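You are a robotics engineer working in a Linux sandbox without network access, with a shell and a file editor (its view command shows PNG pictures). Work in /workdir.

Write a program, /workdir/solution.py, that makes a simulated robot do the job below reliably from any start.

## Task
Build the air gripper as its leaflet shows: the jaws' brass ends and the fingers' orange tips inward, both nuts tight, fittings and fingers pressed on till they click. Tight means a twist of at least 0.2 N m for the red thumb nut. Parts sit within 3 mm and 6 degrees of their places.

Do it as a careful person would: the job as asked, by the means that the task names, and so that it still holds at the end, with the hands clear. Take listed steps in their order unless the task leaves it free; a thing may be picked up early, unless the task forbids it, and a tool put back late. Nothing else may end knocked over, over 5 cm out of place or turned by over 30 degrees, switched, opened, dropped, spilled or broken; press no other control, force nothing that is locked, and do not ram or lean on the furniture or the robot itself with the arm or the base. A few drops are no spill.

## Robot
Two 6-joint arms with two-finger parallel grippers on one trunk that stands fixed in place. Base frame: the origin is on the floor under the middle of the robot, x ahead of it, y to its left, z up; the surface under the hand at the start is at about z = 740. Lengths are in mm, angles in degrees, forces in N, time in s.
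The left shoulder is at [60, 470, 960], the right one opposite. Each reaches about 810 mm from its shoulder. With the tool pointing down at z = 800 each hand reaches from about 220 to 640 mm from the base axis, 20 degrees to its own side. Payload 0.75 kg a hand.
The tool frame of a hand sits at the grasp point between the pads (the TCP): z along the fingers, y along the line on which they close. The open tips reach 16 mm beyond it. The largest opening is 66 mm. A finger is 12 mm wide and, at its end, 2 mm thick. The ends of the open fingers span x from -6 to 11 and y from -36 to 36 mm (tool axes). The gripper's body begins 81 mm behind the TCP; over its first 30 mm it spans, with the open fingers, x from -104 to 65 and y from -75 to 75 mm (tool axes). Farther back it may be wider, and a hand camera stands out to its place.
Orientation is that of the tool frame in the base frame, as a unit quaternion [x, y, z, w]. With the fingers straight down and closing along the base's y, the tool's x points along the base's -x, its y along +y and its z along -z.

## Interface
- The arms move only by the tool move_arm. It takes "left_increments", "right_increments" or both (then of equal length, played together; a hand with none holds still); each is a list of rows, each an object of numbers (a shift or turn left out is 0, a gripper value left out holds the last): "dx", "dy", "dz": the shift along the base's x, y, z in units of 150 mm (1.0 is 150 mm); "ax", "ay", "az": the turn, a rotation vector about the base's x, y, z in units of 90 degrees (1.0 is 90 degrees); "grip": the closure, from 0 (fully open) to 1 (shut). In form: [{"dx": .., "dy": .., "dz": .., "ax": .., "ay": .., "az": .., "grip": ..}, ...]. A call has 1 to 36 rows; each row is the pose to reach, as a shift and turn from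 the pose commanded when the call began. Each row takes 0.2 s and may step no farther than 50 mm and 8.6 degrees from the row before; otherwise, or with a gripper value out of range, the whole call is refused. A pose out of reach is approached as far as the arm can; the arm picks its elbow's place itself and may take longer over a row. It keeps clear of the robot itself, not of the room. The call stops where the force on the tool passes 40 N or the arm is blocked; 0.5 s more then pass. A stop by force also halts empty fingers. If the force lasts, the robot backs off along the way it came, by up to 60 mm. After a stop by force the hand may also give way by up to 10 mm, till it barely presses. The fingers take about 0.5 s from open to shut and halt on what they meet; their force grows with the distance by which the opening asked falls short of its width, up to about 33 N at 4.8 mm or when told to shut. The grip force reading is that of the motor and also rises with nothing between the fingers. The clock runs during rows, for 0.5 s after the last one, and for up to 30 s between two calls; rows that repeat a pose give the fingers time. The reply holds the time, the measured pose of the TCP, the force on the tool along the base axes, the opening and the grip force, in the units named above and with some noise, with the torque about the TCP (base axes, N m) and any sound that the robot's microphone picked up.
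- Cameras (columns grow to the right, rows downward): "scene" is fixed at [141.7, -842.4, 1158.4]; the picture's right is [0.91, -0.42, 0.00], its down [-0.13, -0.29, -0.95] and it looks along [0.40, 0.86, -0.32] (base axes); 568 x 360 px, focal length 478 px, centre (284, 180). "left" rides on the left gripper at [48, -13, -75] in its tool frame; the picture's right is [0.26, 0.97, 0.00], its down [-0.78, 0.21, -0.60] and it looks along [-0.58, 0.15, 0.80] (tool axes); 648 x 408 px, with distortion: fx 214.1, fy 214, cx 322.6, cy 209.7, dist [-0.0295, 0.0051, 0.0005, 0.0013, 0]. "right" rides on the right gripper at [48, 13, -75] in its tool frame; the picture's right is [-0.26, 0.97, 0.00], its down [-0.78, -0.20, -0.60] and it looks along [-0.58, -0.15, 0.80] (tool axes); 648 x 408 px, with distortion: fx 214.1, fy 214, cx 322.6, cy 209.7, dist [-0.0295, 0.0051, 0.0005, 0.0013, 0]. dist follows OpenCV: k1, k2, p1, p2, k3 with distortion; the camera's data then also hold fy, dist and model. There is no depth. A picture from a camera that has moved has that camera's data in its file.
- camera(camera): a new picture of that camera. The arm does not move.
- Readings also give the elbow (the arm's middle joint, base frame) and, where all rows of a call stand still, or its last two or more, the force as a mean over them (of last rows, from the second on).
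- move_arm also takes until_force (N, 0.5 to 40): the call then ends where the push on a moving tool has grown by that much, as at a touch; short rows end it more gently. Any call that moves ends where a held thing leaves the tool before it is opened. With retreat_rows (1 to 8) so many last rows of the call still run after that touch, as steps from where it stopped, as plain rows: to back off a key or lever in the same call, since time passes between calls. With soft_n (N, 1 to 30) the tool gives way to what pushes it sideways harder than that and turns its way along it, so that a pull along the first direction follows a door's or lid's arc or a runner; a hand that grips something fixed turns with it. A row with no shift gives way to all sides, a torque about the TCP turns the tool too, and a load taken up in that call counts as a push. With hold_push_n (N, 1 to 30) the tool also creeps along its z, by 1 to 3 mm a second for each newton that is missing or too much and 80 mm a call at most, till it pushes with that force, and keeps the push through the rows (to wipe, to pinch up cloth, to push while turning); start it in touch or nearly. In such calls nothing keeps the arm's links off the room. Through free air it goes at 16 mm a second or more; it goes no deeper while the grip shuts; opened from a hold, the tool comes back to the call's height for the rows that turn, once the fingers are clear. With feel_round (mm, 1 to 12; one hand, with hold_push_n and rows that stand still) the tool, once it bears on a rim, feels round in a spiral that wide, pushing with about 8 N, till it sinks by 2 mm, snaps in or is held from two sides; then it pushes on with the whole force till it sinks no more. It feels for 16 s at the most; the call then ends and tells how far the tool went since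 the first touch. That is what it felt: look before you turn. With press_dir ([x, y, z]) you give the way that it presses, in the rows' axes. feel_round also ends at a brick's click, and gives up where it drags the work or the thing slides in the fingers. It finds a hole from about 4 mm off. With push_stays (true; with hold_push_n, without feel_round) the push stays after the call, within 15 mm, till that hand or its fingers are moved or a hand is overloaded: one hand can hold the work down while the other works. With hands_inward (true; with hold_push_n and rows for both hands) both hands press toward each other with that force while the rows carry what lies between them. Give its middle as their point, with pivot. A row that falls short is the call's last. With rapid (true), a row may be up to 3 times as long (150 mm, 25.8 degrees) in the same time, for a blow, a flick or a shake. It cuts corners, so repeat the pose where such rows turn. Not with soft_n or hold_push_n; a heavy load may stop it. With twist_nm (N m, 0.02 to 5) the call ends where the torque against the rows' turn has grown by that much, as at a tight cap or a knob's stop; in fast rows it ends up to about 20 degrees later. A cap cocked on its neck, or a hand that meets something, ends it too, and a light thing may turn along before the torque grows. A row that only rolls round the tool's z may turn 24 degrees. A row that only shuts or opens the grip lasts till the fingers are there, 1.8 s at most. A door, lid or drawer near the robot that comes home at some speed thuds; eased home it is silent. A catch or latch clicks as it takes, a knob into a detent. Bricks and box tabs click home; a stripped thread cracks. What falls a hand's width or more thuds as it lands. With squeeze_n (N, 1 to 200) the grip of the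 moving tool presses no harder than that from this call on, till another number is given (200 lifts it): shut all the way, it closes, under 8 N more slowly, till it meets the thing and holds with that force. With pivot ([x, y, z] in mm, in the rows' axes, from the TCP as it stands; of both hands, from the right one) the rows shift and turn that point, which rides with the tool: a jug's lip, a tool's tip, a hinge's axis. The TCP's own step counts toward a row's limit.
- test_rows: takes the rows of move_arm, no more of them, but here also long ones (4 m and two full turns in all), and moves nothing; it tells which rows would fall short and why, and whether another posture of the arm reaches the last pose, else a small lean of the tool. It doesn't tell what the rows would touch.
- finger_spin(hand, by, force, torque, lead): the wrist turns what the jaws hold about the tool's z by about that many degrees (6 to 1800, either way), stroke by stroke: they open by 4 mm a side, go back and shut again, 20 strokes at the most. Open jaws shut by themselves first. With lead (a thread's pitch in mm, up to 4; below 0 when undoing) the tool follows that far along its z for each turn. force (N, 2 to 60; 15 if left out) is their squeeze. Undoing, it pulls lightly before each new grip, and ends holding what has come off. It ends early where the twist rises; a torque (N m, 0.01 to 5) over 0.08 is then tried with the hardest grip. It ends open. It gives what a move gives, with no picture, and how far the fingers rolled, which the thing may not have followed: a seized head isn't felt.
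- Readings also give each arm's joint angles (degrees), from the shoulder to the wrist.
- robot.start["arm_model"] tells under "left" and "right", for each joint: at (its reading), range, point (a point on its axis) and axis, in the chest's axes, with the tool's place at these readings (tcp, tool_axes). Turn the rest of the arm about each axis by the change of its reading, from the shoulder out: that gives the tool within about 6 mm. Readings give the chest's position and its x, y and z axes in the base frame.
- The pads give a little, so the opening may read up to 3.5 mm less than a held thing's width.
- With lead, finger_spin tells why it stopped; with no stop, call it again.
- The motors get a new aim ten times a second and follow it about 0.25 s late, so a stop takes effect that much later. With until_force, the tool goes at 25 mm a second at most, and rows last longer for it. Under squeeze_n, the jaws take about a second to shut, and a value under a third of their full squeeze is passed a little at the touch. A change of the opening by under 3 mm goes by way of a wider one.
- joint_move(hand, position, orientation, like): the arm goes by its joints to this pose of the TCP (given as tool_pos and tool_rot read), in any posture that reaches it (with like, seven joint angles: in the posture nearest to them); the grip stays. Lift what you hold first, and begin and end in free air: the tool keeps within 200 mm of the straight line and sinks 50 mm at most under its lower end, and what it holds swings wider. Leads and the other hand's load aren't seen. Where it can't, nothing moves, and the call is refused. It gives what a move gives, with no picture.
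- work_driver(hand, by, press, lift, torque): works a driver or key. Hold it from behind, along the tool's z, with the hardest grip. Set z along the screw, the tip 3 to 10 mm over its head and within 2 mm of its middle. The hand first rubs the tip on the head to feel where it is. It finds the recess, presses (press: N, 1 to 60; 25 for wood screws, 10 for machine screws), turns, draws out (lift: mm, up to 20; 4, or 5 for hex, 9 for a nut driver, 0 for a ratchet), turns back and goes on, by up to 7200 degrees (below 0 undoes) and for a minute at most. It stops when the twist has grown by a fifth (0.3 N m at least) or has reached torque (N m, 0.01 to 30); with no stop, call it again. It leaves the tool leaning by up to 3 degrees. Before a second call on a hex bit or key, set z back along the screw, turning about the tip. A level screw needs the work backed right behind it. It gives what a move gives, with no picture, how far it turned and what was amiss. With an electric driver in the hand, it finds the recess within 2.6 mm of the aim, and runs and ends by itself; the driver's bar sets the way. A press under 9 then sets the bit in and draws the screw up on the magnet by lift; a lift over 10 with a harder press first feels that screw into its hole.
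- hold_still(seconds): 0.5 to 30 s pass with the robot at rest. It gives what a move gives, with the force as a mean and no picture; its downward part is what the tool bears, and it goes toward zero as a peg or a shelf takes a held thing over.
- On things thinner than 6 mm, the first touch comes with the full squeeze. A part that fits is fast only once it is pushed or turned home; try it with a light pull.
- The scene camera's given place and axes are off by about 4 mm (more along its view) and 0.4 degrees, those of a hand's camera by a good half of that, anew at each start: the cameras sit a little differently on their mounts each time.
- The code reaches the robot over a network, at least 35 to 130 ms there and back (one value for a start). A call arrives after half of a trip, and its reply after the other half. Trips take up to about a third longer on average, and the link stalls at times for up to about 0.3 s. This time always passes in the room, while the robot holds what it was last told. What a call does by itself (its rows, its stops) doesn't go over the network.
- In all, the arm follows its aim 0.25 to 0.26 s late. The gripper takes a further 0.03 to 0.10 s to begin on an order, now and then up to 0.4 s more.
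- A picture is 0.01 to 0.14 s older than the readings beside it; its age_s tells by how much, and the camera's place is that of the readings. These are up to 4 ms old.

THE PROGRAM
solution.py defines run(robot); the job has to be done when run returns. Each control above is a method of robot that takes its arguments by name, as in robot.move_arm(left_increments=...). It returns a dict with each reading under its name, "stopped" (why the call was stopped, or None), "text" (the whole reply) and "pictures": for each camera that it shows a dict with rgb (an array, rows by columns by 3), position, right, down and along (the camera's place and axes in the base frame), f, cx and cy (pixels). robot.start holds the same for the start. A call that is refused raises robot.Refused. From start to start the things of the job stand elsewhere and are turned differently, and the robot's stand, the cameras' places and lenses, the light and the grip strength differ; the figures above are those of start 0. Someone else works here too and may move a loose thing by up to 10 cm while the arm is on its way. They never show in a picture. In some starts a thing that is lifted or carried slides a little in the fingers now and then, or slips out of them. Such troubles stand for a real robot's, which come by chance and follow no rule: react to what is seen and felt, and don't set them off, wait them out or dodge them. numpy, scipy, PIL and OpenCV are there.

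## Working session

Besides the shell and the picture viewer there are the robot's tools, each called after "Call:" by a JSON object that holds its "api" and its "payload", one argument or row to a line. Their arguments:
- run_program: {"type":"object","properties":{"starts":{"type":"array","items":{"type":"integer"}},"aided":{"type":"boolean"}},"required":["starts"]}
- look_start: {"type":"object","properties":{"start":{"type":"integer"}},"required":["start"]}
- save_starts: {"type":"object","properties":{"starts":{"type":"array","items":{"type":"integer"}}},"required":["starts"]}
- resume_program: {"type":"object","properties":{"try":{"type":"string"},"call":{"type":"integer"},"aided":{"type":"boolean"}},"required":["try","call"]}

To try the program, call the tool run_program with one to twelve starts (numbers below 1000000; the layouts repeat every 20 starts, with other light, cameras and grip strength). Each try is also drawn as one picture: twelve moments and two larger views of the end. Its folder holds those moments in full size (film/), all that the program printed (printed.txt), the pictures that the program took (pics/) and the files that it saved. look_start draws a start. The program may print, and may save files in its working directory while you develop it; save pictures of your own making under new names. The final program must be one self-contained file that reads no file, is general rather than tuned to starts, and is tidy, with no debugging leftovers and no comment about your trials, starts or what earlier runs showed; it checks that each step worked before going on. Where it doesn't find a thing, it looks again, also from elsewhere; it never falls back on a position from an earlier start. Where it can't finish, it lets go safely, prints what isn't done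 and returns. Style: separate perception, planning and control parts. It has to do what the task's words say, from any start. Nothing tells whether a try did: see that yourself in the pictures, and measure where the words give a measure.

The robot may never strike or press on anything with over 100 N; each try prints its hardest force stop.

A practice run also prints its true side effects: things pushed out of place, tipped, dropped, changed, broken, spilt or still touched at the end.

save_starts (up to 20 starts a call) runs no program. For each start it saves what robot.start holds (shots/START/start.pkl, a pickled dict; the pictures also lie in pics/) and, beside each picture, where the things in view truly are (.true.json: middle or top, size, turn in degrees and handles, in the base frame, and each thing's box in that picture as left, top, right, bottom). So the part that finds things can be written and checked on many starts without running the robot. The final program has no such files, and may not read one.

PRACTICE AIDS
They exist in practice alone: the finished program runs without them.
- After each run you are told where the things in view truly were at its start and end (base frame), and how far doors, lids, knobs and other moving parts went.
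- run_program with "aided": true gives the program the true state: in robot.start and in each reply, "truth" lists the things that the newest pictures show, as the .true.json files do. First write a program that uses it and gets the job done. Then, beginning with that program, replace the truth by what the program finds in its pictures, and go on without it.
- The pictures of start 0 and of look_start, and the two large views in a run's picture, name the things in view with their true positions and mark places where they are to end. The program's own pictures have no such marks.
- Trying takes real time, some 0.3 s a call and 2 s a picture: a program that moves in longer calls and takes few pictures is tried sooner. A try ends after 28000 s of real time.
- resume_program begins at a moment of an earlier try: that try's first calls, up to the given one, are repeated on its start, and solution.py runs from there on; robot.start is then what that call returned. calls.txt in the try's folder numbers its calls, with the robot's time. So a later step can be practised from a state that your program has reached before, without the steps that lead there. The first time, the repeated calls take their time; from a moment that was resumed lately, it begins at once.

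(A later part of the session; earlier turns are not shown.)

```bash
cd /workdir && wc -l src/*.py && cat src/i_job.py
```

```text
  159 src/a_geometry.py
  134 src/b_shapes.py
  162 src/c_models.py
  255 src/d_vision.py
  135 src/e_filter.py
  317 src/f_world.py
  350 src/g_planning.py
  120 src/h_control.py
  371 src/i_job.py
 2003 total


# ======================================================================================
# Control: the job
# ======================================================================================

PARKS = {"left": tool_pose((270, 300, 980)), "right": tool_pose((320, -330, 960))}
LOOKOUTS = {
    "left": [((400, 110, 925), 0), ((330, 130, 925), 0), ((480, 130, 925), 30)],
    "right": [((420, -130, 925), 0), ((400, -300, 925), 0), ((560, -300, 925), 0), ((540, -230, 925), 60),
              ((560, -340, 900), -50), ((600, -260, 900), 20), ((330, -220, 925), -40)],
}
TRAVEL_FLOOR = TABLE_Z + 40
WIDE_SEARCH = (1.0, 4.0)
MOST_CARRIES, MOST_STROKES = 8, 60
LONG_STROKE, SHORT_STROKE = 296, 48
FIRST_TWIST, FIRM_TWIST, MOST_TWIST = 0.15, 0.28, 0.5


class Unfinished(Exception):
    """The job can't go on."""


class Job:
    def __init__(self, robot):
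        self.robot, self.world = robot, World(robot.start)
        self.planner = Planner(self.world)
        self.arms = {side: Arm(robot, hand) for side, hand in self.world.hands.items()}
        self.seats = seats_in_order(self.world.one("body"))
        self.parked = set()

    # Looking and getting about

    def look(self, arm, *but):
        reply = self.robot.camera(camera=arm.side)
        view = self.world.take_in(reply["pictures"][arm.side], arm.side, *but)
        _looked(self, view, reply, but)  # dev
        return view

    def sight(self, arm, thing):
        """Takes a picture and tells whether the thing is about where it should be."""
        view = self.look(arm, thing)
        seen = self.world.observe(view, thing, WIDE_SEARCH)
        _sighted(self, view, thing)  # dev
        return seen

    def hulls(self, arm, opening=None):
        load = self.world.held_by(arm.hand)
        hulls = hand_hulls(round(opening or arm.hand.width))
        return hulls + [Hull(apply(load.place.value, load.kind.corners))] if load else hulls

    def park(self, arm):
        if arm.side not in self.parked:
            arm.travel(self.planner.room(floor=TRAVEL_FLOOR), PARKS[arm.side], self.hulls(arm))
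            self.parked.add(arm.side)

    def go(self, arm, goal, opening=None):
        for other in self.arms.values():
            if other is not arm:
                self.park(other)
        self.parked.discard(arm.side)
        goal = within_reach(arm.hand.linkage, goal)
        arm.travel(self.planner.room(floor=TRAVEL_FLOOR), goal, self.hulls(arm, opening), opening)

    def look_from(self, side, spot, yaw):
        self.go(self.arms[side], tool_pose(spot, yaw), OPEN_WIDTH)
        return self.look(self.arms[side])

    def survey(self):
        world = self.world
        for spot, yaw in LOOKOUTS["left"]:
            view = self.look_from("left", spot, yaw)
            world.find(view, "board")
            if world.one("board").known:
                world.fill_nests(view)
                break
        for number, (spot, yaw) in enumerate(LOOKOUTS["right"]):
            view = self.look_from("right", spot, yaw)
            world.find(view, "body")
            world.find_leaflet(view)
            for name in ("guide", "cover", *(("finger", "jaw") if number > 0 else ())):
                world.find(view, name)
            if all(thing.known for thing in world.things):
                break
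        _report(self)  # dev
        if not world.one("body").known:
            raise Unfinished("the body wasn't found")

    def seek(self, thing):
        """Looks for a thing: where it was last, round that place, then all over the table."""
        last = thing.pose[:2, 3] if thing.pose[2, 3] > 0 else np.array([500.0, -200])
        near = [(("left" if y > 0 else "right"), (x - 20, y, 885), yaw)
                for (x, y), yaw in zip(last + [(0, 0), (-80, 0), (70, -60), (50, 70)], (0, 0, -30, 50))]
        far = [(side, spot, yaw) for side in LOOKOUTS for spot, yaw in LOOKOUTS[side]]
        for lookout in near + sorted(far, key=lambda lookout: np.linalg.norm(lookout[1][:2] - last)):
            self.world.find(self.look_from(*lookout), thing.kind.name)
            if thing.known:
                note("FOUND", thing.kind.name, thing.pose[:3, 3], yaw_of(thing.pose), tilt_of(thing.pose), thing.support)  # dev
                return

    # Taking and putting

    def line_up(self, arm, goal, tolerance):
        """Sinks to a pose in free air, and corrects what it is off sideways."""
        for _ in range(3):
            arm.approach(goal, 3.0 if arm.tool[2, 3] - goal[2, 3] < 25 else 6.0)
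            off = gap(goal, arm.tool)
            note("lined up", off)  # dev
            if np.linalg.norm(off[:2]) < tolerance:
                return
            goal = raised(goal, -min(1.0, off[2] + 1.0)) if off[2] > -1 else goal

    def check_grip(self, plan):
        if not -4.5 < self.world.hands[plan.side].width - plan.hold.width < 2.5:
            raise Setback(f"the fingers don't hold the {plan.thing.kind.name}")

    def sight_load(self, plan):
        """Sees how the thing sits in the fingers."""
        self.check_grip(plan)
        self.sight(self.arms[plan.side], plan.thing)
        note("in hand", gap(plan.thing.place.value, inverse(plan.grasp)))  # dev

    def pick(self, plan):
        arm, thing = self.arms[plan.side], plan.thing
        planned = plan.take
        self.go(arm, raised(planned, plan.clearing + 10), min(plan.hold.width + GRASP_PLAY, OPEN_WIDTH))
        if not self.sight(arm, thing):
            self.world.lose(thing)
            raise Setback(f"the {thing.kind.name} isn't where it was")
        if np.abs(gap(plan.take, planned)).max() > 10:
            raise Setback(f"the {thing.kind.name} has moved")
        self.line_up(arm, raised(plan.take, plan.clearing), 3.5)
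        arm.approach(plan.take)
        note("at take, off", gap(plan.take, arm.tool))  # dev
        arm.set_opening(0)
        note("closed", arm.hand.width, arm.reply[arm.side + "_grasp_force"], gap(plan.take, arm.tool))  # dev
        self.check_grip(plan)
        self.world.take_up(thing, arm.hand, plan.spin, plan.hold.point, plan.grasp)
        arm.lift(22)
        if plan.seat:
            self.sight_load(plan)

    def let_go(self, plan, place, shift):
        arm = self.arms[plan.side]
        arm.set_opening(plan.hold.width + RELEASE_PLAY)
        self.world.put_down(plan.thing, place, shift)
        arm.settle()
        arm.lift(plan.clearing + 4)

    def set_down(self, plan):
        arm, thing = self.arms[plan.side], plan.thing
        self.go(arm, raised(plan.put, 14))
        self.sight_load(plan)
        plan.goal = upright(*thing.pose[:2, 3], TABLE_Z, yaw_of(thing.pose))
        arm.glide(raised(plan.put, -2), 3.0)
        note("down, off", gap(plan.put, arm.tool), arm.force)  # dev
        self.let_go(plan, upright(*thing.pose[:2, 3], TABLE_Z, yaw_of(thing.pose)), 1.5)
        thing.staged = True

    # Fitting the parts

    def height(self, plan):
        """How far the held part still is above where the hand is to bring it."""
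        return self.arms[plan.side].tool[2, 3] - plan.put[2, 3]

    def sink(self, plan, height, stir):
        """Lowers the part to a height. If it catches, it is stirred under that light push."""
        arm = self.arms[plan.side]
        goal = raised(plan.put, height)
        arm.glide(goal, 3.0)
        note("sunk to", round(height, 1), gap(goal, arm.tool), arm.force)  # dev
        if self.height(plan) < max(height + 3.2, 3.0):
            return
        angles = np.radians(np.arange(0, 541, 36))
        arm.follow([nudged(goal, np.r_[radius * np.cos(angle), radius * np.sin(angle), 0, 0, 0, 0])
                    for angle, radius in zip(angles, stir * np.sin(angles / 3) ** 2)])
        note("STIRRED", gap(goal, arm.tool), arm.force)  # dev
        if self.height(plan) > max(height + 3.2, 3.0):
            raise Setback(f"the {plan.seat.name} catches on its way in")

    def press_home(self, plan):
        """Pushes harder and harder until the part clicks."""
        arm = self.arms[plan.side]
        for beyond in (9, 15, 22, 30):
            if arm.clicked:
                return
            arm.glide(raised(plan.put, -beyond), 3.0)
            note("pushed, off", gap(plan.put, arm.tool), arm.force)  # dev
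            if arm.clicked:
                arm.glide(raised(plan.put, -5), 8.0)
        if not arm.clicked:
            raise Setback(f"the {plan.seat.name} doesn't click")

    def insert(self, plan, attempt):
        arm, seat = self.arms[plan.side], plan.seat
        mouth = seat.depth - seat.short
        if attempt == 0 or np.abs(gap(raised(plan.put, mouth), arm.tool)[:2]).max() > 15:
            self.go(arm, raised(plan.put, mouth + 16))
            self.sight_load(plan)
        self.line_up(arm, raised(plan.put, mouth + 8), 5.0)
        self.sight_load(plan)
        if not self.planner.suits(plan):
            raise Setback(f"the {seat.name} sits badly in the fingers")
        self.line_up(arm, raised(plan.put, mouth + 4), 1.5)
        arm.clicked = False
        for height in np.linspace(mouth - 5, -3, int((mouth - 2) / 7) + 1 + (mouth > 4)):
            self.sink(plan, height, 3.0 + attempt)
        self.check_grip(plan)
        if seat.clicks:
            self.press_home(plan)
        if seat.threaded:
            arm.follow(self.planner.arc(arm.hand.true_for(arm.aim), seat.pose[:3, 3], -1, SHORT_STROKE))
        self.let_go(plan, plan.end if seat.threaded else seat.pose @ plan.goal, 0.5)
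        rise = self.world.rise(self.look(arm, plan.thing), plan.thing)
        note("SEATED", seat.name, rise)  # dev
        plan.thing.seat, seat.part = seat, plan.thing

    # Tightening the nuts

    def wind_back(self, seat, height, stroke, depth):
        """Brings the open hand round the nut to where a clockwise stroke begins, and returns that stroke."""
        arm, axis = self.arms["right"], seat.pose[:3, 3]
        start = self.planner.winding_grasp(seat, height, stroke, depth)
        opening = HOLDS["nut"][0].width + 12
        if np.linalg.norm(gap(start, arm.tool)[:3]) > 20 or arm.tool[2, 3] > start[2, 3] + 12:
            self.go(arm, raised(start, 24), opening)
            self.look(arm, seat.part)
            self.line_up(arm, raised(start, 16), 2.5)
        else:
            tools = [start] + self.planner.arc(start, axis, -1, LONG_STROKE)
            here = np.argmax([tool[:3, 1] @ arm.tool[:3, 1] for tool in tools])
            arm.follow(tools[here::-1], opening)
            arm.settle()
        note("back", gap(start, arm.tool))  # dev
        if np.abs(gap(start, arm.tool)[:3]).max() > 3.0:
            arm.approach(start, 3.0)
        return self.planner.arc(start, axis, -1, stroke)

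    def run_down(self, seat, height):
        """One long stroke. Returns the nut's new height and whether it has begun to resist."""
        arm = self.arms["right"]
        stroke = self.wind_back(seat, height, min(360 * height / THREAD_PITCH + SHORT_STROKE, LONG_STROKE), 2)
        resists = not arm.follow(stroke, 0, twist_nm=FIRST_TWIST)
        left_out = (angle_about(UP, stroke[-1][:3, 1], arm.tool[:3, 1]) + 20) % 360 - 20
        note("turned", round(ARC_STEP * len(stroke) - left_out), "RESISTS" * resists, "height", round(height, 1), "twist", round(arm.twist, 2), arm.force, arm.hand.width, gap(stroke[-1], arm.tool), _nut(seat))  # dev
        return max(height - THREAD_PITCH * (ARC_STEP * len(stroke) - left_out) / 360, 0.0), resists

    def wrench(self, seat, height):
        """One short stroke with a deep grip, step by step. Returns the highest twist."""
        arm = self.arms["right"]
        stroke = self.wind_back(seat, height, SHORT_STROKE, 7)
        arm.set_opening(0)
        twists = []
        for tool, short in itertools.product(stroke, (ARC_STEP / 2, 0)):
            arm.follow([about(seat.pose[:3, 3], short * UP) @ tool])
            twists.append(arm.twist)
            if arm.twist > MOST_TWIST or arm.hand.width < 20:
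                break
        note("wrenched", " ".join(f"{t:.2f}" for t in twists), arm.force, arm.hand.width, gap(tool, arm.tool), _nut(seat))  # dev
        return max(twists)

    def tighten(self, seat):
        """Screws the nut down until it stands a firm twist in two strokes in a row."""
        arm = self.arms["right"]
        height, resists, firm = THREAD_LENGTH, False, 0
        for _ in range(MOST_STROKES):
            try:
                if height > 0 and not resists:
                    height, resists = self.run_down(seat, height)
                    continue
                resists = self.wrench(seat, height) > FIRM_TWIST
                firm = firm + 1 if resists else 0
            except Setback as setback:
                note("SETBACK in tighten", setback)  # dev
                self.back_off(arm, HOLDS["nut"][0].width + 12)
            if firm == 2:
                break
        self.back_off(arm, HOLDS["nut"][0].width + 12)
        self.world.put_down(seat.part, seat.pose, 0.3)
        rise = self.world.rise(self.look(arm, seat.part), seat.part)
        note("TIGHT", firm, rise, _nut(seat))  # dev
        if firm < 2:
            raise Unfinished("a nut doesn't get tight")

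    # The whole job

    def back_off(self, arm, opening):
        arm.set_opening(opening)
        arm.settle()
        arm.lift(28)

    def deliver(self, plan):
        """Brings the held thing to its seat; if that fails again and again, to the mat, to be taken anew."""
        arm = self.arms[plan.side]
        for attempt in range(6):
            try:
                return self.insert(plan, attempt) if plan.seat else self.set_down(plan)
            except Setback as setback:
                note("SETBACK in deliver", setback)  # dev
                if not plan.thing.holder:
                    raise
                self.check_grip(plan)
                arm.settle()
                arm.lift(max(plan.seat.depth - plan.seat.short + 10 - self.height(plan), 10) if plan.seat else 15)
                if attempt >= 2 or not self.planner.suits(plan):
                    self.planner.divert(plan)
        raise Unfinished(f"the {plan.thing.kind.name} can't be put down")

    def carry_out(self, plan):
        """Tries a plan. After a setback the hand is empty and clear."""
        note("PLAN", plan.thing.kind.name, plan.side, "lean", plan.lean, "yaw", round(yaw_of(plan.take)), "seat" if plan.seat else plan.goal[:2, 3], round(plan.cost))  # dev
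        arm = self.arms[plan.side]
        try:
            self.pick(plan)
            self.deliver(plan)
        except Setback as setback:
            note("SETBACK", setback)  # dev
            if plan.thing.holder:
                self.world.lose(plan.thing)
            self.back_off(arm, max(arm.opening, plan.hold.width + RELEASE_PLAY))

    def choose(self, seat):
        spare = [thing for thing in self.world.all(seat.name) if not thing.seat]
        for looked_again in (False, True):
            plans = [self.planner.next_move(thing, seat) for thing in spare if thing.known]
            if any(plans):
                return min(filter(None, plans), key=lambda plan: (not plan.seat, plan.cost))
            for thing in spare:
                if not thing.known and not looked_again:
                    self.seek(thing)
        raise Unfinished(f"no {seat.name} was found within reach")

    def fill(self, seat):
        for _ in range(MOST_CARRIES):
            self.carry_out(self.choose(seat))
            if seat.part:
                return
        raise Unfinished(f"the {seat.name} doesn't go to its place")

    def clear_surroundings(self):
        """Fingers that stand close behind the body are fetched while it is still low."""
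        body = self.world.one("body")
        for thing in self.world.all("finger"):
            if thing.known and np.linalg.norm(gap(thing.pose, body.pose)[:2]) < 150:
                plan = self.planner.to_mat(thing)
                if plan:
                    self.carry_out(plan)

    def build(self):
        self.survey()
        self.clear_surroundings()
        for seat in self.seats:
            self.fill(seat)
            if seat.threaded:
                self.tighten(seat)
            seat.done = True

    def withdraw(self):
        for arm in self.arms.values():
            self.park(arm)


def run(robot):
    robot = _tap(robot)  # dev
    job = Job(robot)
    return _dev_run(job)  # dev
    try:
        job.build()
    except (Unfinished, Setback, robot.Refused) as trouble:
        print(f"Not finished: {trouble}. Still to be fitted:", ", ".join(seat.name for seat in job.seats if not seat.done))
    job.withdraw()
```

```bash
cd /workdir && cat src/h_control.py && cat devtail.py && cat ex.py && cat build.sh
```

```text
# ======================================================================================
# Control: one arm
# ======================================================================================

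ROW_UNITS = np.array([150.0, 150, 150, 90, 90, 90])
ROW_KEYS = ("dx", "dy", "dz", "ax", "ay", "az")
MOST_ROWS = 34
FRICTION_LAG = np.array([0.1, 1.0, 0.3, 0.22, 0.12, 0.12])


class Setback(Exception):
    """A step didn't go as planned; it may be tried again."""


class Arm:
    """Moves a hand to true poses.

    Friction keeps each joint behind its order by a small angle, in the direction it last turned. The
    order leads by that angle, so that the tool goes straight even where a joint turns round. aim is the
    reading that the present order should give in free air. twist is the torque that the wrist feels
    against a clockwise turn.
    """

    def __init__(self, robot, hand):
        self.robot, self.hand, self.side = robot, hand, hand.side
        self.aim = hand.read
        self.lead = np.zeros(6)
        self.reply = robot.start  # dev
        self.twist = 0.0
        self.opening = OPEN_WIDTH
        self.clicked = False

    @property
    def tool(self):
        return self.hand.true_for(self.hand.read)

    @property  # dev
    def force(self):  # dev
        return np.array(self.reply[f"{self.side}_ft_force"])  # dev

    def take_in(self, reply):
        self.reply = reply  # dev
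        self.clicked |= "snap" in reply.get("heard", "") or "click" in reply.get("heard", "")
        self.hand.move_to(read_pose(reply, self.side))
        self.hand.width = reply[f"{self.side}_grip_width"]
        self.twist = -self.hand.read[:3, 2] @ reply[f"{self.side}_torque"]
        return reply

    def order(self, aim, lead):
        """The shoulder's friction grows with the reach."""
        linkage = self.hand.linkage
        reach = np.linalg.norm((linkage.wrist(aim) - linkage.shoulder)[:2])
        return linkage.bent(aim, lead * FRICTION_LAG * (1, 0.3 + reach / 800, 1, 1, 1, 1))

    def leading(self, aims):
        """Rows for the aims, as (order, aim, lead); a step that is too long for one row takes several."""
        rows = [(self.order(self.aim, self.lead), self.aim, self.lead)]
        for aim in aims:
            last_order, last_aim, last_lead = rows[-1]
            turned = np.linalg.solve(self.hand.linkage.slopes(aim), gap(aim, last_aim))
            lead = np.clip(last_lead + turned / 0.04, -1, 1)
            step = gap(self.order(aim, lead), last_order)
            count = int(max(np.linalg.norm(step[:3]) / 48, np.linalg.norm(step[3:]) / 8.4)) + 1
            rows += [(nudged(last_order, step * k / count), nudged(last_aim, gap(aim, last_aim) * k / count),
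                      last_lead + (lead - last_lead) * k / count) for k in range(1, count + 1)]
        return rows[1:]

    def play(self, aims, opening=None, **options):
        """Runs through the aims, in as many calls as it takes. Returns False if the twist asked for stopped it."""
        if opening is not None:
            self.opening = float(np.clip(opening, 0, OPEN_WIDTH))
        rows = self.leading(aims)
        while rows:
            start = self.order(self.aim, self.lead)
            steps = [gap(order, start) for order, _, _ in rows[:MOST_ROWS]]
            increments = [dict(zip(ROW_KEYS, (step / ROW_UNITS).tolist()), grip=1 - self.opening / OPEN_WIDTH)
                          for step in itertools.takewhile(lambda step: np.linalg.norm(step[3:]) < 165, steps)]
            reply = self.take_in(self.robot.move_arm(**{f"{self.side}_increments": increments}, **options))
            _, self.aim, self.lead = rows[len(increments) - 1]
            del rows[:len(increments)]
            if reply["stopped"]:
                self.lead = np.zeros(6)
                self.settle()
                if "torque grew" in reply["stopped"]:
                    return False
                raise Setback(reply["stopped"])
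        return True

    def settle(self):
        """Takes the reading as the aim; right only where the tool hangs free."""
        self.aim = self.hand.read

    def follow(self, tools, opening=None, **options):
        """Runs through true poses, after the fingers have gone to the opening if one is given."""
        aims = [self.aim] * (opening is not None) + [self.hand.read_for(tool) for tool in tools]
        return self.play(aims, opening, **options)

    def glide(self, tool, pace=4.0, opening=None):
        """Goes straight to a true pose, by about pace mm a row."""
        step = gap(self.hand.read_for(tool), self.aim)
        count = int(max(np.linalg.norm(step[:3]) / pace, np.linalg.norm(step[3:]) / min(0.5 * pace, 8))) + 1
        self.play([nudged(self.aim, step * (k + 1) / count) for k in range(count)], opening)

    def approach(self, tool, pace=4.0, opening=None):
        """Glides through free air."""
        self.glide(tool, pace, opening)
        self.settle()

    def travel(self, room, goal, hulls, opening=None):
        tools = way(self.hand.linkage, room, hulls, self.hand.true_for(self.aim), goal)
        self.play([self.hand.read_for(tool) for tool in tools], opening)
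        self.settle()

    def lift(self, height, pace=6.0, opening=None):
        self.approach(within_reach(self.hand.linkage, raised(self.tool, height), 7.0), pace, opening)

    def set_opening(self, opening):
        self.play([self.aim], opening)


# ---- development only ----
import pickle as _pickle, time as _time, sys as _sys, os as _os, traceback as _tb
np.set_printoptions(precision=1, suppress=True, linewidth=200)
_NAMES={'gripper piston':'piston','jaw guide':'guide','blue cover plate':'cover','sliding jaw':'jaw','yellow sensor':'sensor','gripper finger':'finger','air fitting':'fitting','red thumb nut':'nut','kit board':'board'}
class _Tap:
    """Logs every call."""
    def __init__(self, robot):
        self.robot, self.start, self.Refused, self.log = robot, robot.start, robot.Refused, []
        self.notes = open('notes.txt', 'w'); self.t0 = _time.time(); self.file = open('log.pkl', 'wb'); self.calls = 0; self.time = 0
        self.state = None; self.places = {}; self.tcp = {}
        if RESUME:
            self.state = _pickle.load(open(f'/workdir/runs/{RESUME[0]}/ckpt_{RESUME[1]:04d}.pkl', 'rb'))
            self.calls = RESUME[1]; self.now = robot.start; self.start = self.state['start']
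        _pickle.dump(('start', {}, self.start), self.file)
        self.views = open('views.pkl', 'wb')
    def __getattr__(self, name):
        def call(**kw):
            self.calls += 1
            r = getattr(self.robot, name)(**kw)
            if name != 'camera': _pickle.dump((name, kw, r, self.calls), self.file); self.file.flush()
            self.time = r.get('time', self.time); self.last = r; self.tcp.update({s: np.array(r[s + '_tool_pos']) for s in ('left', 'right') if s + '_tool_pos' in r}); _watch(r)
            extra = [l for l in r['text'].split('\n') if l and not l.startswith(('time', 'left', 'right', 'chest', 'truth', 'stops so far'))] if name != 'camera' else []
            if extra or r['stopped']: note('   !!', name, r['stopped'] or '', *[e for e in extra if not r['stopped'] or r['stopped'] not in e])
            return r
        return call
def note(*a):
    print(f'[{_TAP.calls} {_TAP.time:.0f}s]', *a, file=_TAP.notes, flush=True)
def _tap(robot):
    global _TAP
    _TAP = _Tap(robot); return _TAP
def _plain(o):
    return {k: v for k, v in vars(o).items() if isinstance(v, (int, float, bool, str, np.ndarray, np.number, np.bool_, set, tuple)) or v is None}
def _world_state(W):
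    return dict(cov=W.filter.covariance.astype(np.float64), values=[u.value for u in W.filter.unknowns], hands={s: _plain(h) for s, h in W.hands.items()},
                things=[dict(_plain(t), holder=t.holder.side if t.holder else None, nest=bool(t.nest)) for t in W.things])
def _load_world(W, st):
    W.filter.covariance = st['cov'].copy()
    for u, v in zip(W.filter.unknowns, st['values']): u.value = v
    for s, h in W.hands.items(): vars(h).update(st['hands'][s])
    for t, d in zip(W.things, st['things']):
        vars(t).update(d); t.holder = W.hands.get(d['holder']); t.nest = W.one('board') if d.get('nest') else None
def _truth(r):
    t = r.get('truth') or []
    if isinstance(t, dict): t = t.get('things', [])
    return t
def _versus(t, truth):
    c = [x for x in truth if _NAMES.get(x['name']) == t.kind.name]
    if not c: return ''
    m = apply(t.pose, t.kind.middle); x = min(c, key=lambda x: np.linalg.norm(m - x['centre']))
    return f" est-true {np.round(m - x['centre'], 1)} z {x['foot_top_z'][0]:.0f} tilt {x['tilt']}/{tilt_of(t.pose):.0f}"
def _sighted(job, view, t):
    note('   sight', t.kind.name + '(held)' * bool(t.holder), f'{t.support:.2f}' if t in view.seen else 'MISS', _versus(t, _truth(_TAP.last)))
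def _nut(seat):
    c = [t for t in _truth(_TAP.last) if "nut" in t["name"]]
    if not c: return ''
    t = min(c, key=lambda t: np.linalg.norm(np.array(t['centre'][:2]) - seat.pose[:2, 3])); return int(t['yaw']), t['centre'][2]
def _watch(r):
    """Notes things that moved far without being near a hand."""
    for t in _truth(r):
        key = t['name']; old = _TAP.places.setdefault(key, [])
        c = np.array(t['centre'], float)
        if not any(np.linalg.norm(c - o) < 4 for o in old):
            hands = [_TAP.tcp[s] for s in _TAP.tcp]
            if _TAP.calls > 9 and all(np.linalg.norm(c - h) > 45 for h in hands) and len(old) >= 1 + (_NAMES.get(key) in PAIRS): note('   ?? NEW PLACE', key, t['centre'], 'yaw', t['yaw'], 'tilt', t['tilt'], t['foot_top_z'])
            old.append(c)
def _looked(job, view, reply, but=()):
    W = job.world
    _pickle.dump(dict(call=_TAP.calls, side=view.hand.side, shot=reply['pictures'][view.hand.side], world=_world_state(W), truth=_truth(reply),
                      seen=[W.things.index(t) for t in view.seen]), _TAP.views); _TAP.views.flush()
    tool = view.hand.tool().pose
    near = sorted([t for t in W.known(*but) if t.kind.name not in ('board', 'leaflet')], key=lambda t: np.linalg.norm(apply(t.pose, t.kind.middle) - apply(tool, PINCH)))[:2]
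    out = [f"{t.kind.name} {f'{t.support:.2f}' if t in view.seen else 'MISS'}" + _versus(t, _truth(reply)) for t in near]
    note('   look', view.hand.side, '; '.join(out))
def _report(job):
    note('WORLD', '; '.join(f"{t.kind.name} {t.pose[:3, 3].round().astype(int)} {yaw_of(t.pose):.0f} {t.support:.2f}" if t.known else t.kind.name + ' NONE' for t in job.world.things))
def _checkpoint(job, plan=None):
    W = job.world
    st = dict(start=_TAP.start, world=_world_state(W), arms={s: dict(_plain(a), reply={k: v for k, v in a.reply.items() if k != 'pictures'}) for s, a in job.arms.items()}, job=_plain(job),
              seats=[W.things.index(s.part) if s.part else None for s in job.seats])
    if plan: st['plan'] = dict(_plain(plan), thing=W.things.index(plan.thing), hold=HOLDS[plan.thing.kind.name].index(plan.hold), seat=job.seats.index(plan.seat) if plan.seat else None)
    _pickle.dump(st, open(f'ckpt_{_TAP.calls:04d}.pkl', 'wb')); note('CKPT', _TAP.calls)
def _restore(job, st):
    W = job.world; _load_world(W, st['world']); vars(job).update(st['job'])
    for s, a in job.arms.items(): vars(a).update(st['arms'][s])
    for s, i in zip(job.seats, st['seats']):
        if i is not None: s.part = W.things[i]; s.part.seat = s
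    if 'plan' in st:
        d = st['plan']; plan = Plan.__new__(Plan); vars(plan).update(d); plan.thing = W.things[d['thing']]
        plan.hold = HOLDS[plan.thing.kind.name][d['hold']]; plan.seat = job.seats[d['seat']] if d['seat'] is not None else None
        return plan
def _dev_run(job):
    try:
        plan = _restore(job, _TAP.state) if _TAP.state else None
        if _TAP.state: note('RESUMED', *[gap(read_pose(_TAP.now, s), h.read) for s, h in job.world.hands.items() if s + '_tool_pos' in _TAP.now])
        _experiment(job, plan)
    except Exception:
        note(_tb.format_exc()); print(_tb.format_exc()[-300:])
    note('END real', round(_time.time() - _TAP.t0), 'cpu', round(_time.process_time()))
def _experiment(job, plan):
    try:
        job.build()
    except (Unfinished, Setback, job.robot.Refused) as trouble:
        note('NOT FINISHED', repr(trouble)); print('NOT FINISHED', trouble)
    job.withdraw()
#!/bin/bash
# usage: build.sh experiment.py [run call]   |   build.sh final
cd /workdir
if [ "$1" = final ]; then cat src/*.py | grep -v '# dev$' > solution.py; else
{ cat src/*.py devtail.py; if [ -n "$2" ]; then echo "RESUME=('$2',$3)"; else echo "RESUME=None"; fi; cat $1; } > solution.py; fi
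python3 -c "import ast;ast.parse(open('solution.py').read())" && wc -l solution.py
```

```bash
cd /workdir && cat src/g_planning.py
```

```text
# ======================================================================================
# Planning: room, reach and ways
# ======================================================================================

DOWN = np.diag([-1.0, 1.0, -1.0])
PINCH = np.array([PAD_X, 0.0, 13.0])
LEAST_SLACK, EASY_SLACK = 10.0, 38.0
HAND_BOXES = {
    "rail": ((-27, 27), (-76, 76), (-112, -80)),
    "camera": ((25, 65), (-27, 27), (-93, -67)),
    "bracket": ((-112, -27), (-28, 28), (-137, -90)),
    "wrist": ((-38, 38), (-38, 38), (-200, -112)),
}


def tool_pose(pinch, yaw=0.0, lean=0.0):
    """The tool with its pads at a point, turned about the vertical, then leaning about the line they close on."""
    rotation = turn((0, 0, yaw)) @ turn((0, -lean, 0)) @ DOWN
    return pose(pinch - rotation @ PINCH, rotation)


class Hull:
    """A convex piece of the hand or its load, in the tool's frame, that is to keep a margin."""

    def __init__(self, points, margin=0.0):
        self.points, self.margin = np.asarray(points, float), margin
        self.planes = np.unique(ConvexHull(self.points).equations.round(4), axis=0)


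@functools.cache
def hand_hulls(width):
    hulls = [Hull(list(itertools.product(*box)), 5.0) for box in HAND_BOXES.values()]
    for shape, margin in ((FINGER_BLADE, 0.0), (FINGER_KNUCKLE, 2.0)):
        hulls += [Hull(points, margin) for points in both_fingers(shape, width)]
    return hulls


@functools.cache
def wire_points(kind):
    """Points along all edges of a kind's solids."""
    points = []
    for _, corners in kind.shape.solids:
        lower, upper = np.split(corners[::max(1, len(corners) // 24)], 2)
        for starts, ends in ((lower, upper), (lower, np.roll(lower, 1, 0)), (upper, np.roll(upper, 1, 0))):
            for start, end in zip(starts, ends):
                points.append(np.linspace(start, end, int(np.linalg.norm(end - start) / 4) + 2))
    return np.concatenate(points)


class Room:
    """The table and the things on it, as obstacles."""

    FAR = 40.0

    def __init__(self, placed, floor=TABLE_Z):
        """placed lists (kind, pose)."""
        self.floor = floor
        self.points = np.concatenate([apply(place, wire_points(kind)) for kind, place in placed] + [np.zeros((0, 3))])
        shape = Shape()
        for kind, place in placed:
            shape.include(kind.shape, place, edges=False)
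        self.planes = [planes for planes, _ in shape.solids]
        self.low = np.array([corners.min(0) for _, corners in shape.solids]).reshape(-1, 3) - self.FAR
        self.high = np.array([corners.max(0) for _, corners in shape.solids]).reshape(-1, 3) + self.FAR

    def clearance(self, tool, hulls):
        """About the smallest distance between the hulls and the obstacles."""
        corners = apply(tool, np.concatenate([hull.points for hull in hulls]))
        margins = np.concatenate([np.full(len(hull.points), hull.margin) for hull in hulls])
        least = min(self.FAR, (corners[:, 2] - self.floor - margins).min())
        near = ((corners[:, None] > self.low) & (corners[:, None] < self.high)).all(2)
        for index in np.flatnonzero(near.any(0)):
            planes, chosen = self.planes[index], near[:, index]
            least = min(least, ((corners[chosen] @ planes[:, :3].T - planes[:, 3]).max(1) - margins[chosen]).min())
        within = ((self.points > corners.min(0) - self.FAR) & (self.points < corners.max(0) + self.FAR)).all(1)
        points = apply(inverse(tool), self.points[within])
        for hull in hulls if len(points) else ():
            least = min(least, (points @ hull.planes[:, :3].T + hull.planes[:, 3]).max(1).min() - hull.margin)
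        return least


def strain(linkage, tool):
    """What a pose of the tool asks of an arm; infinite where it can't be taken."""
    slack = linkage.slack(tool)
    if slack < LEAST_SLACK:
        return np.inf
    twist, pitch, roll = np.abs(linkage.wrist_angles(tool))
    if twist > 80 or not 14 < pitch < 115 or roll > 163:
        return np.inf
    return 0.04 * max(EASY_SLACK - slack, 0) ** 2 + 0.1 * twist + 0.05 * roll + 0.3 * max(roll - 110, 0) + 0.5 * max(30 - pitch, 0)


def within_reach(linkage, tool, slack=LEAST_SLACK):
    """The pose, drawn toward the shoulder on its level as far as it must be."""
    line = linkage.wrist(tool) - linkage.shoulder
    span = linkage.upper_arm + linkage.forearm - slack
    excess = np.linalg.norm(line[:2]) - np.sqrt(max(span ** 2 - line[2] ** 2, 0))
    return pose(tool[:3, 3] - max(excess, 0) * unit(line * (1, 1, 0)), tool[:3, :3])


def blend(linkage, start, end, share):
    """A pose between two others, on a way that keeps the wrist's roll within its range."""
    along = unit((1 - share) * start[:3, 2] + share * end[:3, 2])
    position = (1 - share) * start[:3, 3] + share * end[:3, 3]
    swing = np.cross(start[:3, 2], along)
    tool = pose(position, turn(unit(swing) * np.degrees(np.arcsin(np.linalg.norm(swing)))) @ start[:3, :3])
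    roll = (1 - share) * linkage.wrist_angles(start)[2] + share * linkage.wrist_angles(end)[2]
    return pose(position, turn(along * (roll - linkage.wrist_angles(tool)[2])) @ tool[:3, :3])


def leg(linkage, start, end, first=12.0, last=12.0, fastest=42.0):
    """Poses from one to another whose steps, in mm, grow from the first and shrink to the last."""
    step = gap(end, start)
    roll = abs(linkage.wrist_angles(end)[2] - linkage.wrist_angles(start)[2])
    swing = np.degrees(np.arccos(np.clip(start[:3, 2] @ end[:3, 2], -1, 1)))
    length = max(np.linalg.norm(step[:3]), 5.5 * max(np.linalg.norm(step[3:]), np.hypot(roll, swing)), 1e-3)
    marks = [0.0]
    while marks[-1] < length:
        marks.append(marks[-1] + min(fastest, first + 0.7 * marks[-1], last + 0.4 * (length - marks[-1])))
    if np.linalg.norm(step[3:]) < 10 and roll < 90:
        return [nudged(start, step * mark / marks[-1]) for mark in marks[1:]]
    return [blend(linkage, start, end, mark / marks[-1]) for mark in marks[1:-1]] + [end]


def way(linkage, room, hulls, start, goal):
    """Poses that lead clear of the room from the start to the goal and come down on it from above.

    They keep away from the stretched arm, which is slow to follow.
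    """
    near_goal = within_reach(linkage, raised(goal, 12))
    best = (-np.inf, None)
    for height in (0, 810, 845, 880, 915, 950, 1000):
        over_start = within_reach(linkage, raised(start, max(height - start[2, 3], 0)), 28.0)
        over_goal = within_reach(linkage, raised(goal, max(height - goal[2, 3], 28)), 28.0)
        rise = leg(linkage, start, over_start, 14, 25) if height > start[2, 3] else []
        across = leg(linkage, over_start if rise else start, over_goal, 25, 20)
        across = [within_reach(linkage, tool, 22.0) for tool in across]
        fall = leg(linkage, over_goal, near_goal, 16, 7) + leg(linkage, near_goal, goal, 6, 4)
        margin = min(room.clearance(raised(tool, -8), hulls) for tool in across)
        best = max(best, (margin, rise + across + fall), key=lambda option: option[0])
        if margin > 14:
            break
    return best[1]


# ======================================================================================
# Planning: grasps and seats
# ======================================================================================

class Hold:
    """A way to pinch a thing: the point on it, the turn of the hand about its z and its width there."""

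    def __init__(self, point, yaw, width, for_seat=True):
        self.point, self.yaw, self.width, self.for_seat = np.array(point, float), yaw, width, for_seat


HOLDS = {
    "fitting": [Hold((0, 0, 20), 0, 14)],
    "sensor": [Hold((0, 0, 31), 0, 13)],
    "piston": [Hold((0, 0, 19), 0, 12)],
    "guide": [Hold((0, 0, 8), 90, 48)],
    "jaw": [Hold((0, 0, 21), yaw, 12) for yaw in (0, 90, 180, 270)],
    "cover": [Hold((0, 0, 3), 90, 48)],
    "nut": [Hold((-2, 0, 19), 0, 25)],
    "finger": [*(Hold((0, 0, 36), yaw, 18.5) for yaw in (90, 270)),
               *(Hold((0, 5.6, 42), yaw, 30, for_seat=False) for yaw in (0, 180))],
}
GRASP_PLAY, RELEASE_PLAY = 16.0, 8.0
EASY_COST = 40.0
STAGES = {"left": (330, -50), "right": (400, -240)}
ARC_STEP, ARC_SLACK = 8, 26.0
THREAD_LENGTH, THREAD_PITCH = 7.4, 1.25


class Seat:
    """Where a part belongs: on which thing and where on it.

    Its guidance begins at depth above that place. The hand brings it down to the height short, from
    where it falls or is screwed home.
    """

    def __init__(self, name, base, place, depth, short=0.0, clicks=False):
        self.name, self.base, self.place = name, base, place
        self.depth, self.short, self.clicks = depth, short, clicks
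        self.threaded = name == "nut"
        self.part, self.done = None, False

    @property
    def pose(self):
        base = self.base.part if isinstance(self.base, Seat) else self.base
        return base.pose @ self.place


def seats_in_order(body):
    """The leaflet's steps."""
    fittings = [Seat("fitting", body, pose((x, y, z - 11)), 11, clicks=True) for x, y, z in PORTS[::-1]]
    sensors = [Seat("sensor", body, pose((x, y, z - 20)), 20) for x, y, z in SENSOR_HOLES[::-1]]
    piston = Seat("piston", body, pose((0, 0, BLOCK_TOP - 20)), 20, short=7)
    guide = Seat("guide", body, pose((0, 0, BLOCK_TOP)), STUD_TOP - BLOCK_TOP)
    jaws = [Seat("jaw", guide, upright(0, side * 23.5, 4, 90 + 90 * side), 12) for side in (1, -1)]
    cover = Seat("cover", body, pose((0, 0, BLOCK_TOP + GUIDE_HEIGHT)), 19)
    nuts = [Seat("nut", body, pose((0, side * STUD_Y, BLOCK_TOP + GUIDE_HEIGHT + COVER_HEIGHT)), 9, short=THREAD_LENGTH)
            for side in (-1, 1)]
    fingers = [Seat("finger", jaw, pose((0, 0, 18)), 13, clicks=True) for jaw in jaws]
    return [*fittings, *sensors, piston, guide, *jaws, cover, *nuts, *fingers]


class Plan:
    """One carrying of a thing: by which hand, held how, taken under which of its turns, and to what pose."""

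    def __init__(self, side, thing, hold, lean, spin, goal, cost):
        self.side, self.thing, self.hold, self.lean = side, thing, hold, lean
        self.spin, self.goal, self.cost = spin, goal, cost
        self.grasp = tool_pose(hold.point, hold.yaw, lean)
        self.seat = None

    @property
    def end(self):
        """The thing's pose at its goal, as it is known now."""
        return raised(self.seat.pose, self.seat.short) @ self.goal if self.seat else self.goal

    @property
    def put(self):
        """The tool's pose that brings the thing there, as it sits in the hand now."""
        return self.end @ inverse(self.thing.place.value)

    @property
    def clearing(self):
        """How far the hand has to rise for its tips to be clear above the thing."""
        return self.thing.kind.height - self.hold.point[2] + 8

    @property
    def take(self):
        """The tool's pose at the thing, as it is known now."""
        return self.thing.pose @ spun(self.spin) @ self.grasp


def spun(angle):
    return upright(0, 0, 0, angle)


class Planner:
    """Chooses grasps that serve both where a thing is and where it has to go."""

    def __init__(self, world):
        self.world = world

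    def room(self, *but, floor=TABLE_Z):
        return Room([(thing.kind, thing.pose) for thing in self.world.known(*but) if not thing.holder], floor)

    def best_turn(self, side, room, places, grasp, opening, rise):
        """Among poses of a thing, the cost and index of the one that a hand serves best with that grasp."""
        linkage = self.world.hands[side].linkage
        tools = [place @ grasp for place in places]
        costs = [strain(linkage, tool) if linkage.slack(raised(tool, rise)) > LEAST_SLACK else np.inf for tool in tools]
        best = (np.inf, None)
        for index in np.argsort(costs):
            if costs[index] >= best[0]:
                break
            clearance = min(room.clearance(raised(tools[index], height), hand_hulls(opening)) for height in (0, rise / 2))
            if clearance > 1.5:
                best = min(best, (costs[index] + 3 * max(5 - clearance, 0), index), key=lambda option: option[0])
        return best

    def carry(self, side, thing, goals, depth, holds, leans):
        """The best plan for one hand to take the thing to one of the goal poses, or None."""
        room, room_there = self.room(), self.room(thing)
        starts = [thing.pose @ spun(angle) for angle in thing.kind.turns]
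        best = None
        for lean, hold in itertools.product(sorted(leans, key=abs), holds):
            if best and best.cost <= abs(lean):
                break
            grasp = tool_pose(hold.point, hold.yaw, lean)
            take, spin = self.best_turn(side, room, starts, grasp, min(hold.width + GRASP_PLAY, OPEN_WIDTH), 25)
            if spin is None:
                continue
            put, goal = self.best_turn(side, room_there, goals, grasp, hold.width + RELEASE_PLAY, depth + 15)
            if goal is not None and (not best or abs(lean) + take + put < best.cost):
                best = Plan(side, thing, hold, lean, thing.kind.turns[spin], goals[goal], abs(lean) + take + put)
        return best

    def to_seat(self, thing, seat):
        goals = [raised(seat.pose, seat.short) @ spun(angle) for angle in thing.kind.turns]
        holds = [hold for hold in HOLDS[seat.name] if hold.for_seat]
        leans = range(0 if seat.threaded else -28, 29, 4)
        plan = self.carry("right", thing, goals, seat.depth - seat.short, holds, leans)
        if plan:
            plan.seat, plan.goal = seat, inverse(raised(seat.pose, seat.short)) @ plan.goal
        return plan

    def mat_goals(self, side, thing):
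        """Poses for the thing on a place of the mat that has room round it and suits the right hand."""
        points = self.room(thing).points
        spots = np.array(list(itertools.product(range(290, 461, 10), range(-380, 61, 10))), float)
        free = cKDTree(points[:, :2]).query(spots)[0] - thing.kind.radius
        costs = np.linalg.norm(spots - STAGES[side], axis=1) + 4 * np.maximum(45 - free, 0) + 1000 * (free < 15)
        x, y = spots[costs.argmin()]
        return [upright(x, y, TABLE_Z, angle) for angle in range(-180, 180, 15 if thing.kind.round else 30)]

    def to_mat(self, thing):
        """A plan that stands the thing where the right hand can take it to its seat."""
        plans = [self.carry(side, thing, self.mat_goals(side, thing), 0, HOLDS[thing.kind.name], range(-40, 61, 5))
                 for side in STAGES]
        return min(filter(None, plans), key=lambda plan: plan.cost, default=None)

    def next_move(self, thing, seat):
        """Straight to the seat where that is easy, else by way of the mat."""
        direct = self.to_seat(thing, seat)
        if direct and (direct.cost < EASY_COST or thing.staged):
            return direct
        return self.to_mat(thing) or direct

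    def suits(self, plan):
        """Whether the hand can still finish a plan, with the thing as it now sits in the fingers."""
        opening = plan.hold.width + RELEASE_PLAY
        return (np.isfinite(strain(self.world.hands[plan.side].linkage, plan.put))
                and self.room().clearance(plan.put, hand_hulls(opening)) > -1.5)

    def divert(self, plan):
        """Changes a plan so that the held thing goes to the mat. Tells whether there is a way."""
        goals = self.mat_goals(plan.side, plan.thing)
        grasp = inverse(plan.thing.place.value)
        index = self.best_turn(plan.side, self.room(), goals, grasp, plan.hold.width + RELEASE_PLAY, 15)[1]
        if index is not None:
            plan.seat, plan.goal = None, goals[index]
        return index is not None

    def arc(self, tool, axis, sense, most):
        """Poses by which the right hand swings about an upright axis as far as it easily can."""
        hand, tools = self.world.hands["right"], []
        for angle in np.arange(ARC_STEP, most + 1, ARC_STEP):
            swung = about(axis, (0, 0, sense * angle)) @ tool
            read = hand.read_for(swung)
            if strain(hand.linkage, read) > 30 or hand.linkage.slack(read) < ARC_SLACK:
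                break
            tools.append(swung)
        return tools

    def winding_grasp(self, seat, height, stroke, depth):
        """The hand, that much deeper than usual, at a nut that high over its seat, wound back for a clockwise stroke."""
        axis = raised(seat.pose, height)[:3, 3]
        outward = heading(axis - self.world.hands["right"].linkage.shoulder)
        options = []
        for lean in range(0, 27, 2):
            middle = pose(axis) @ spun(outward) @ tool_pose(HOLDS["nut"][0].point, 0, lean) @ pose((0, 0, depth))
            tools = [middle] + self.arc(middle, axis, 1, stroke / 2)
            options.append((ARC_STEP * len(tools) - 1.5 * lean, tools[-1]))
        return max(options, key=lambda option: option[0])[1]
```

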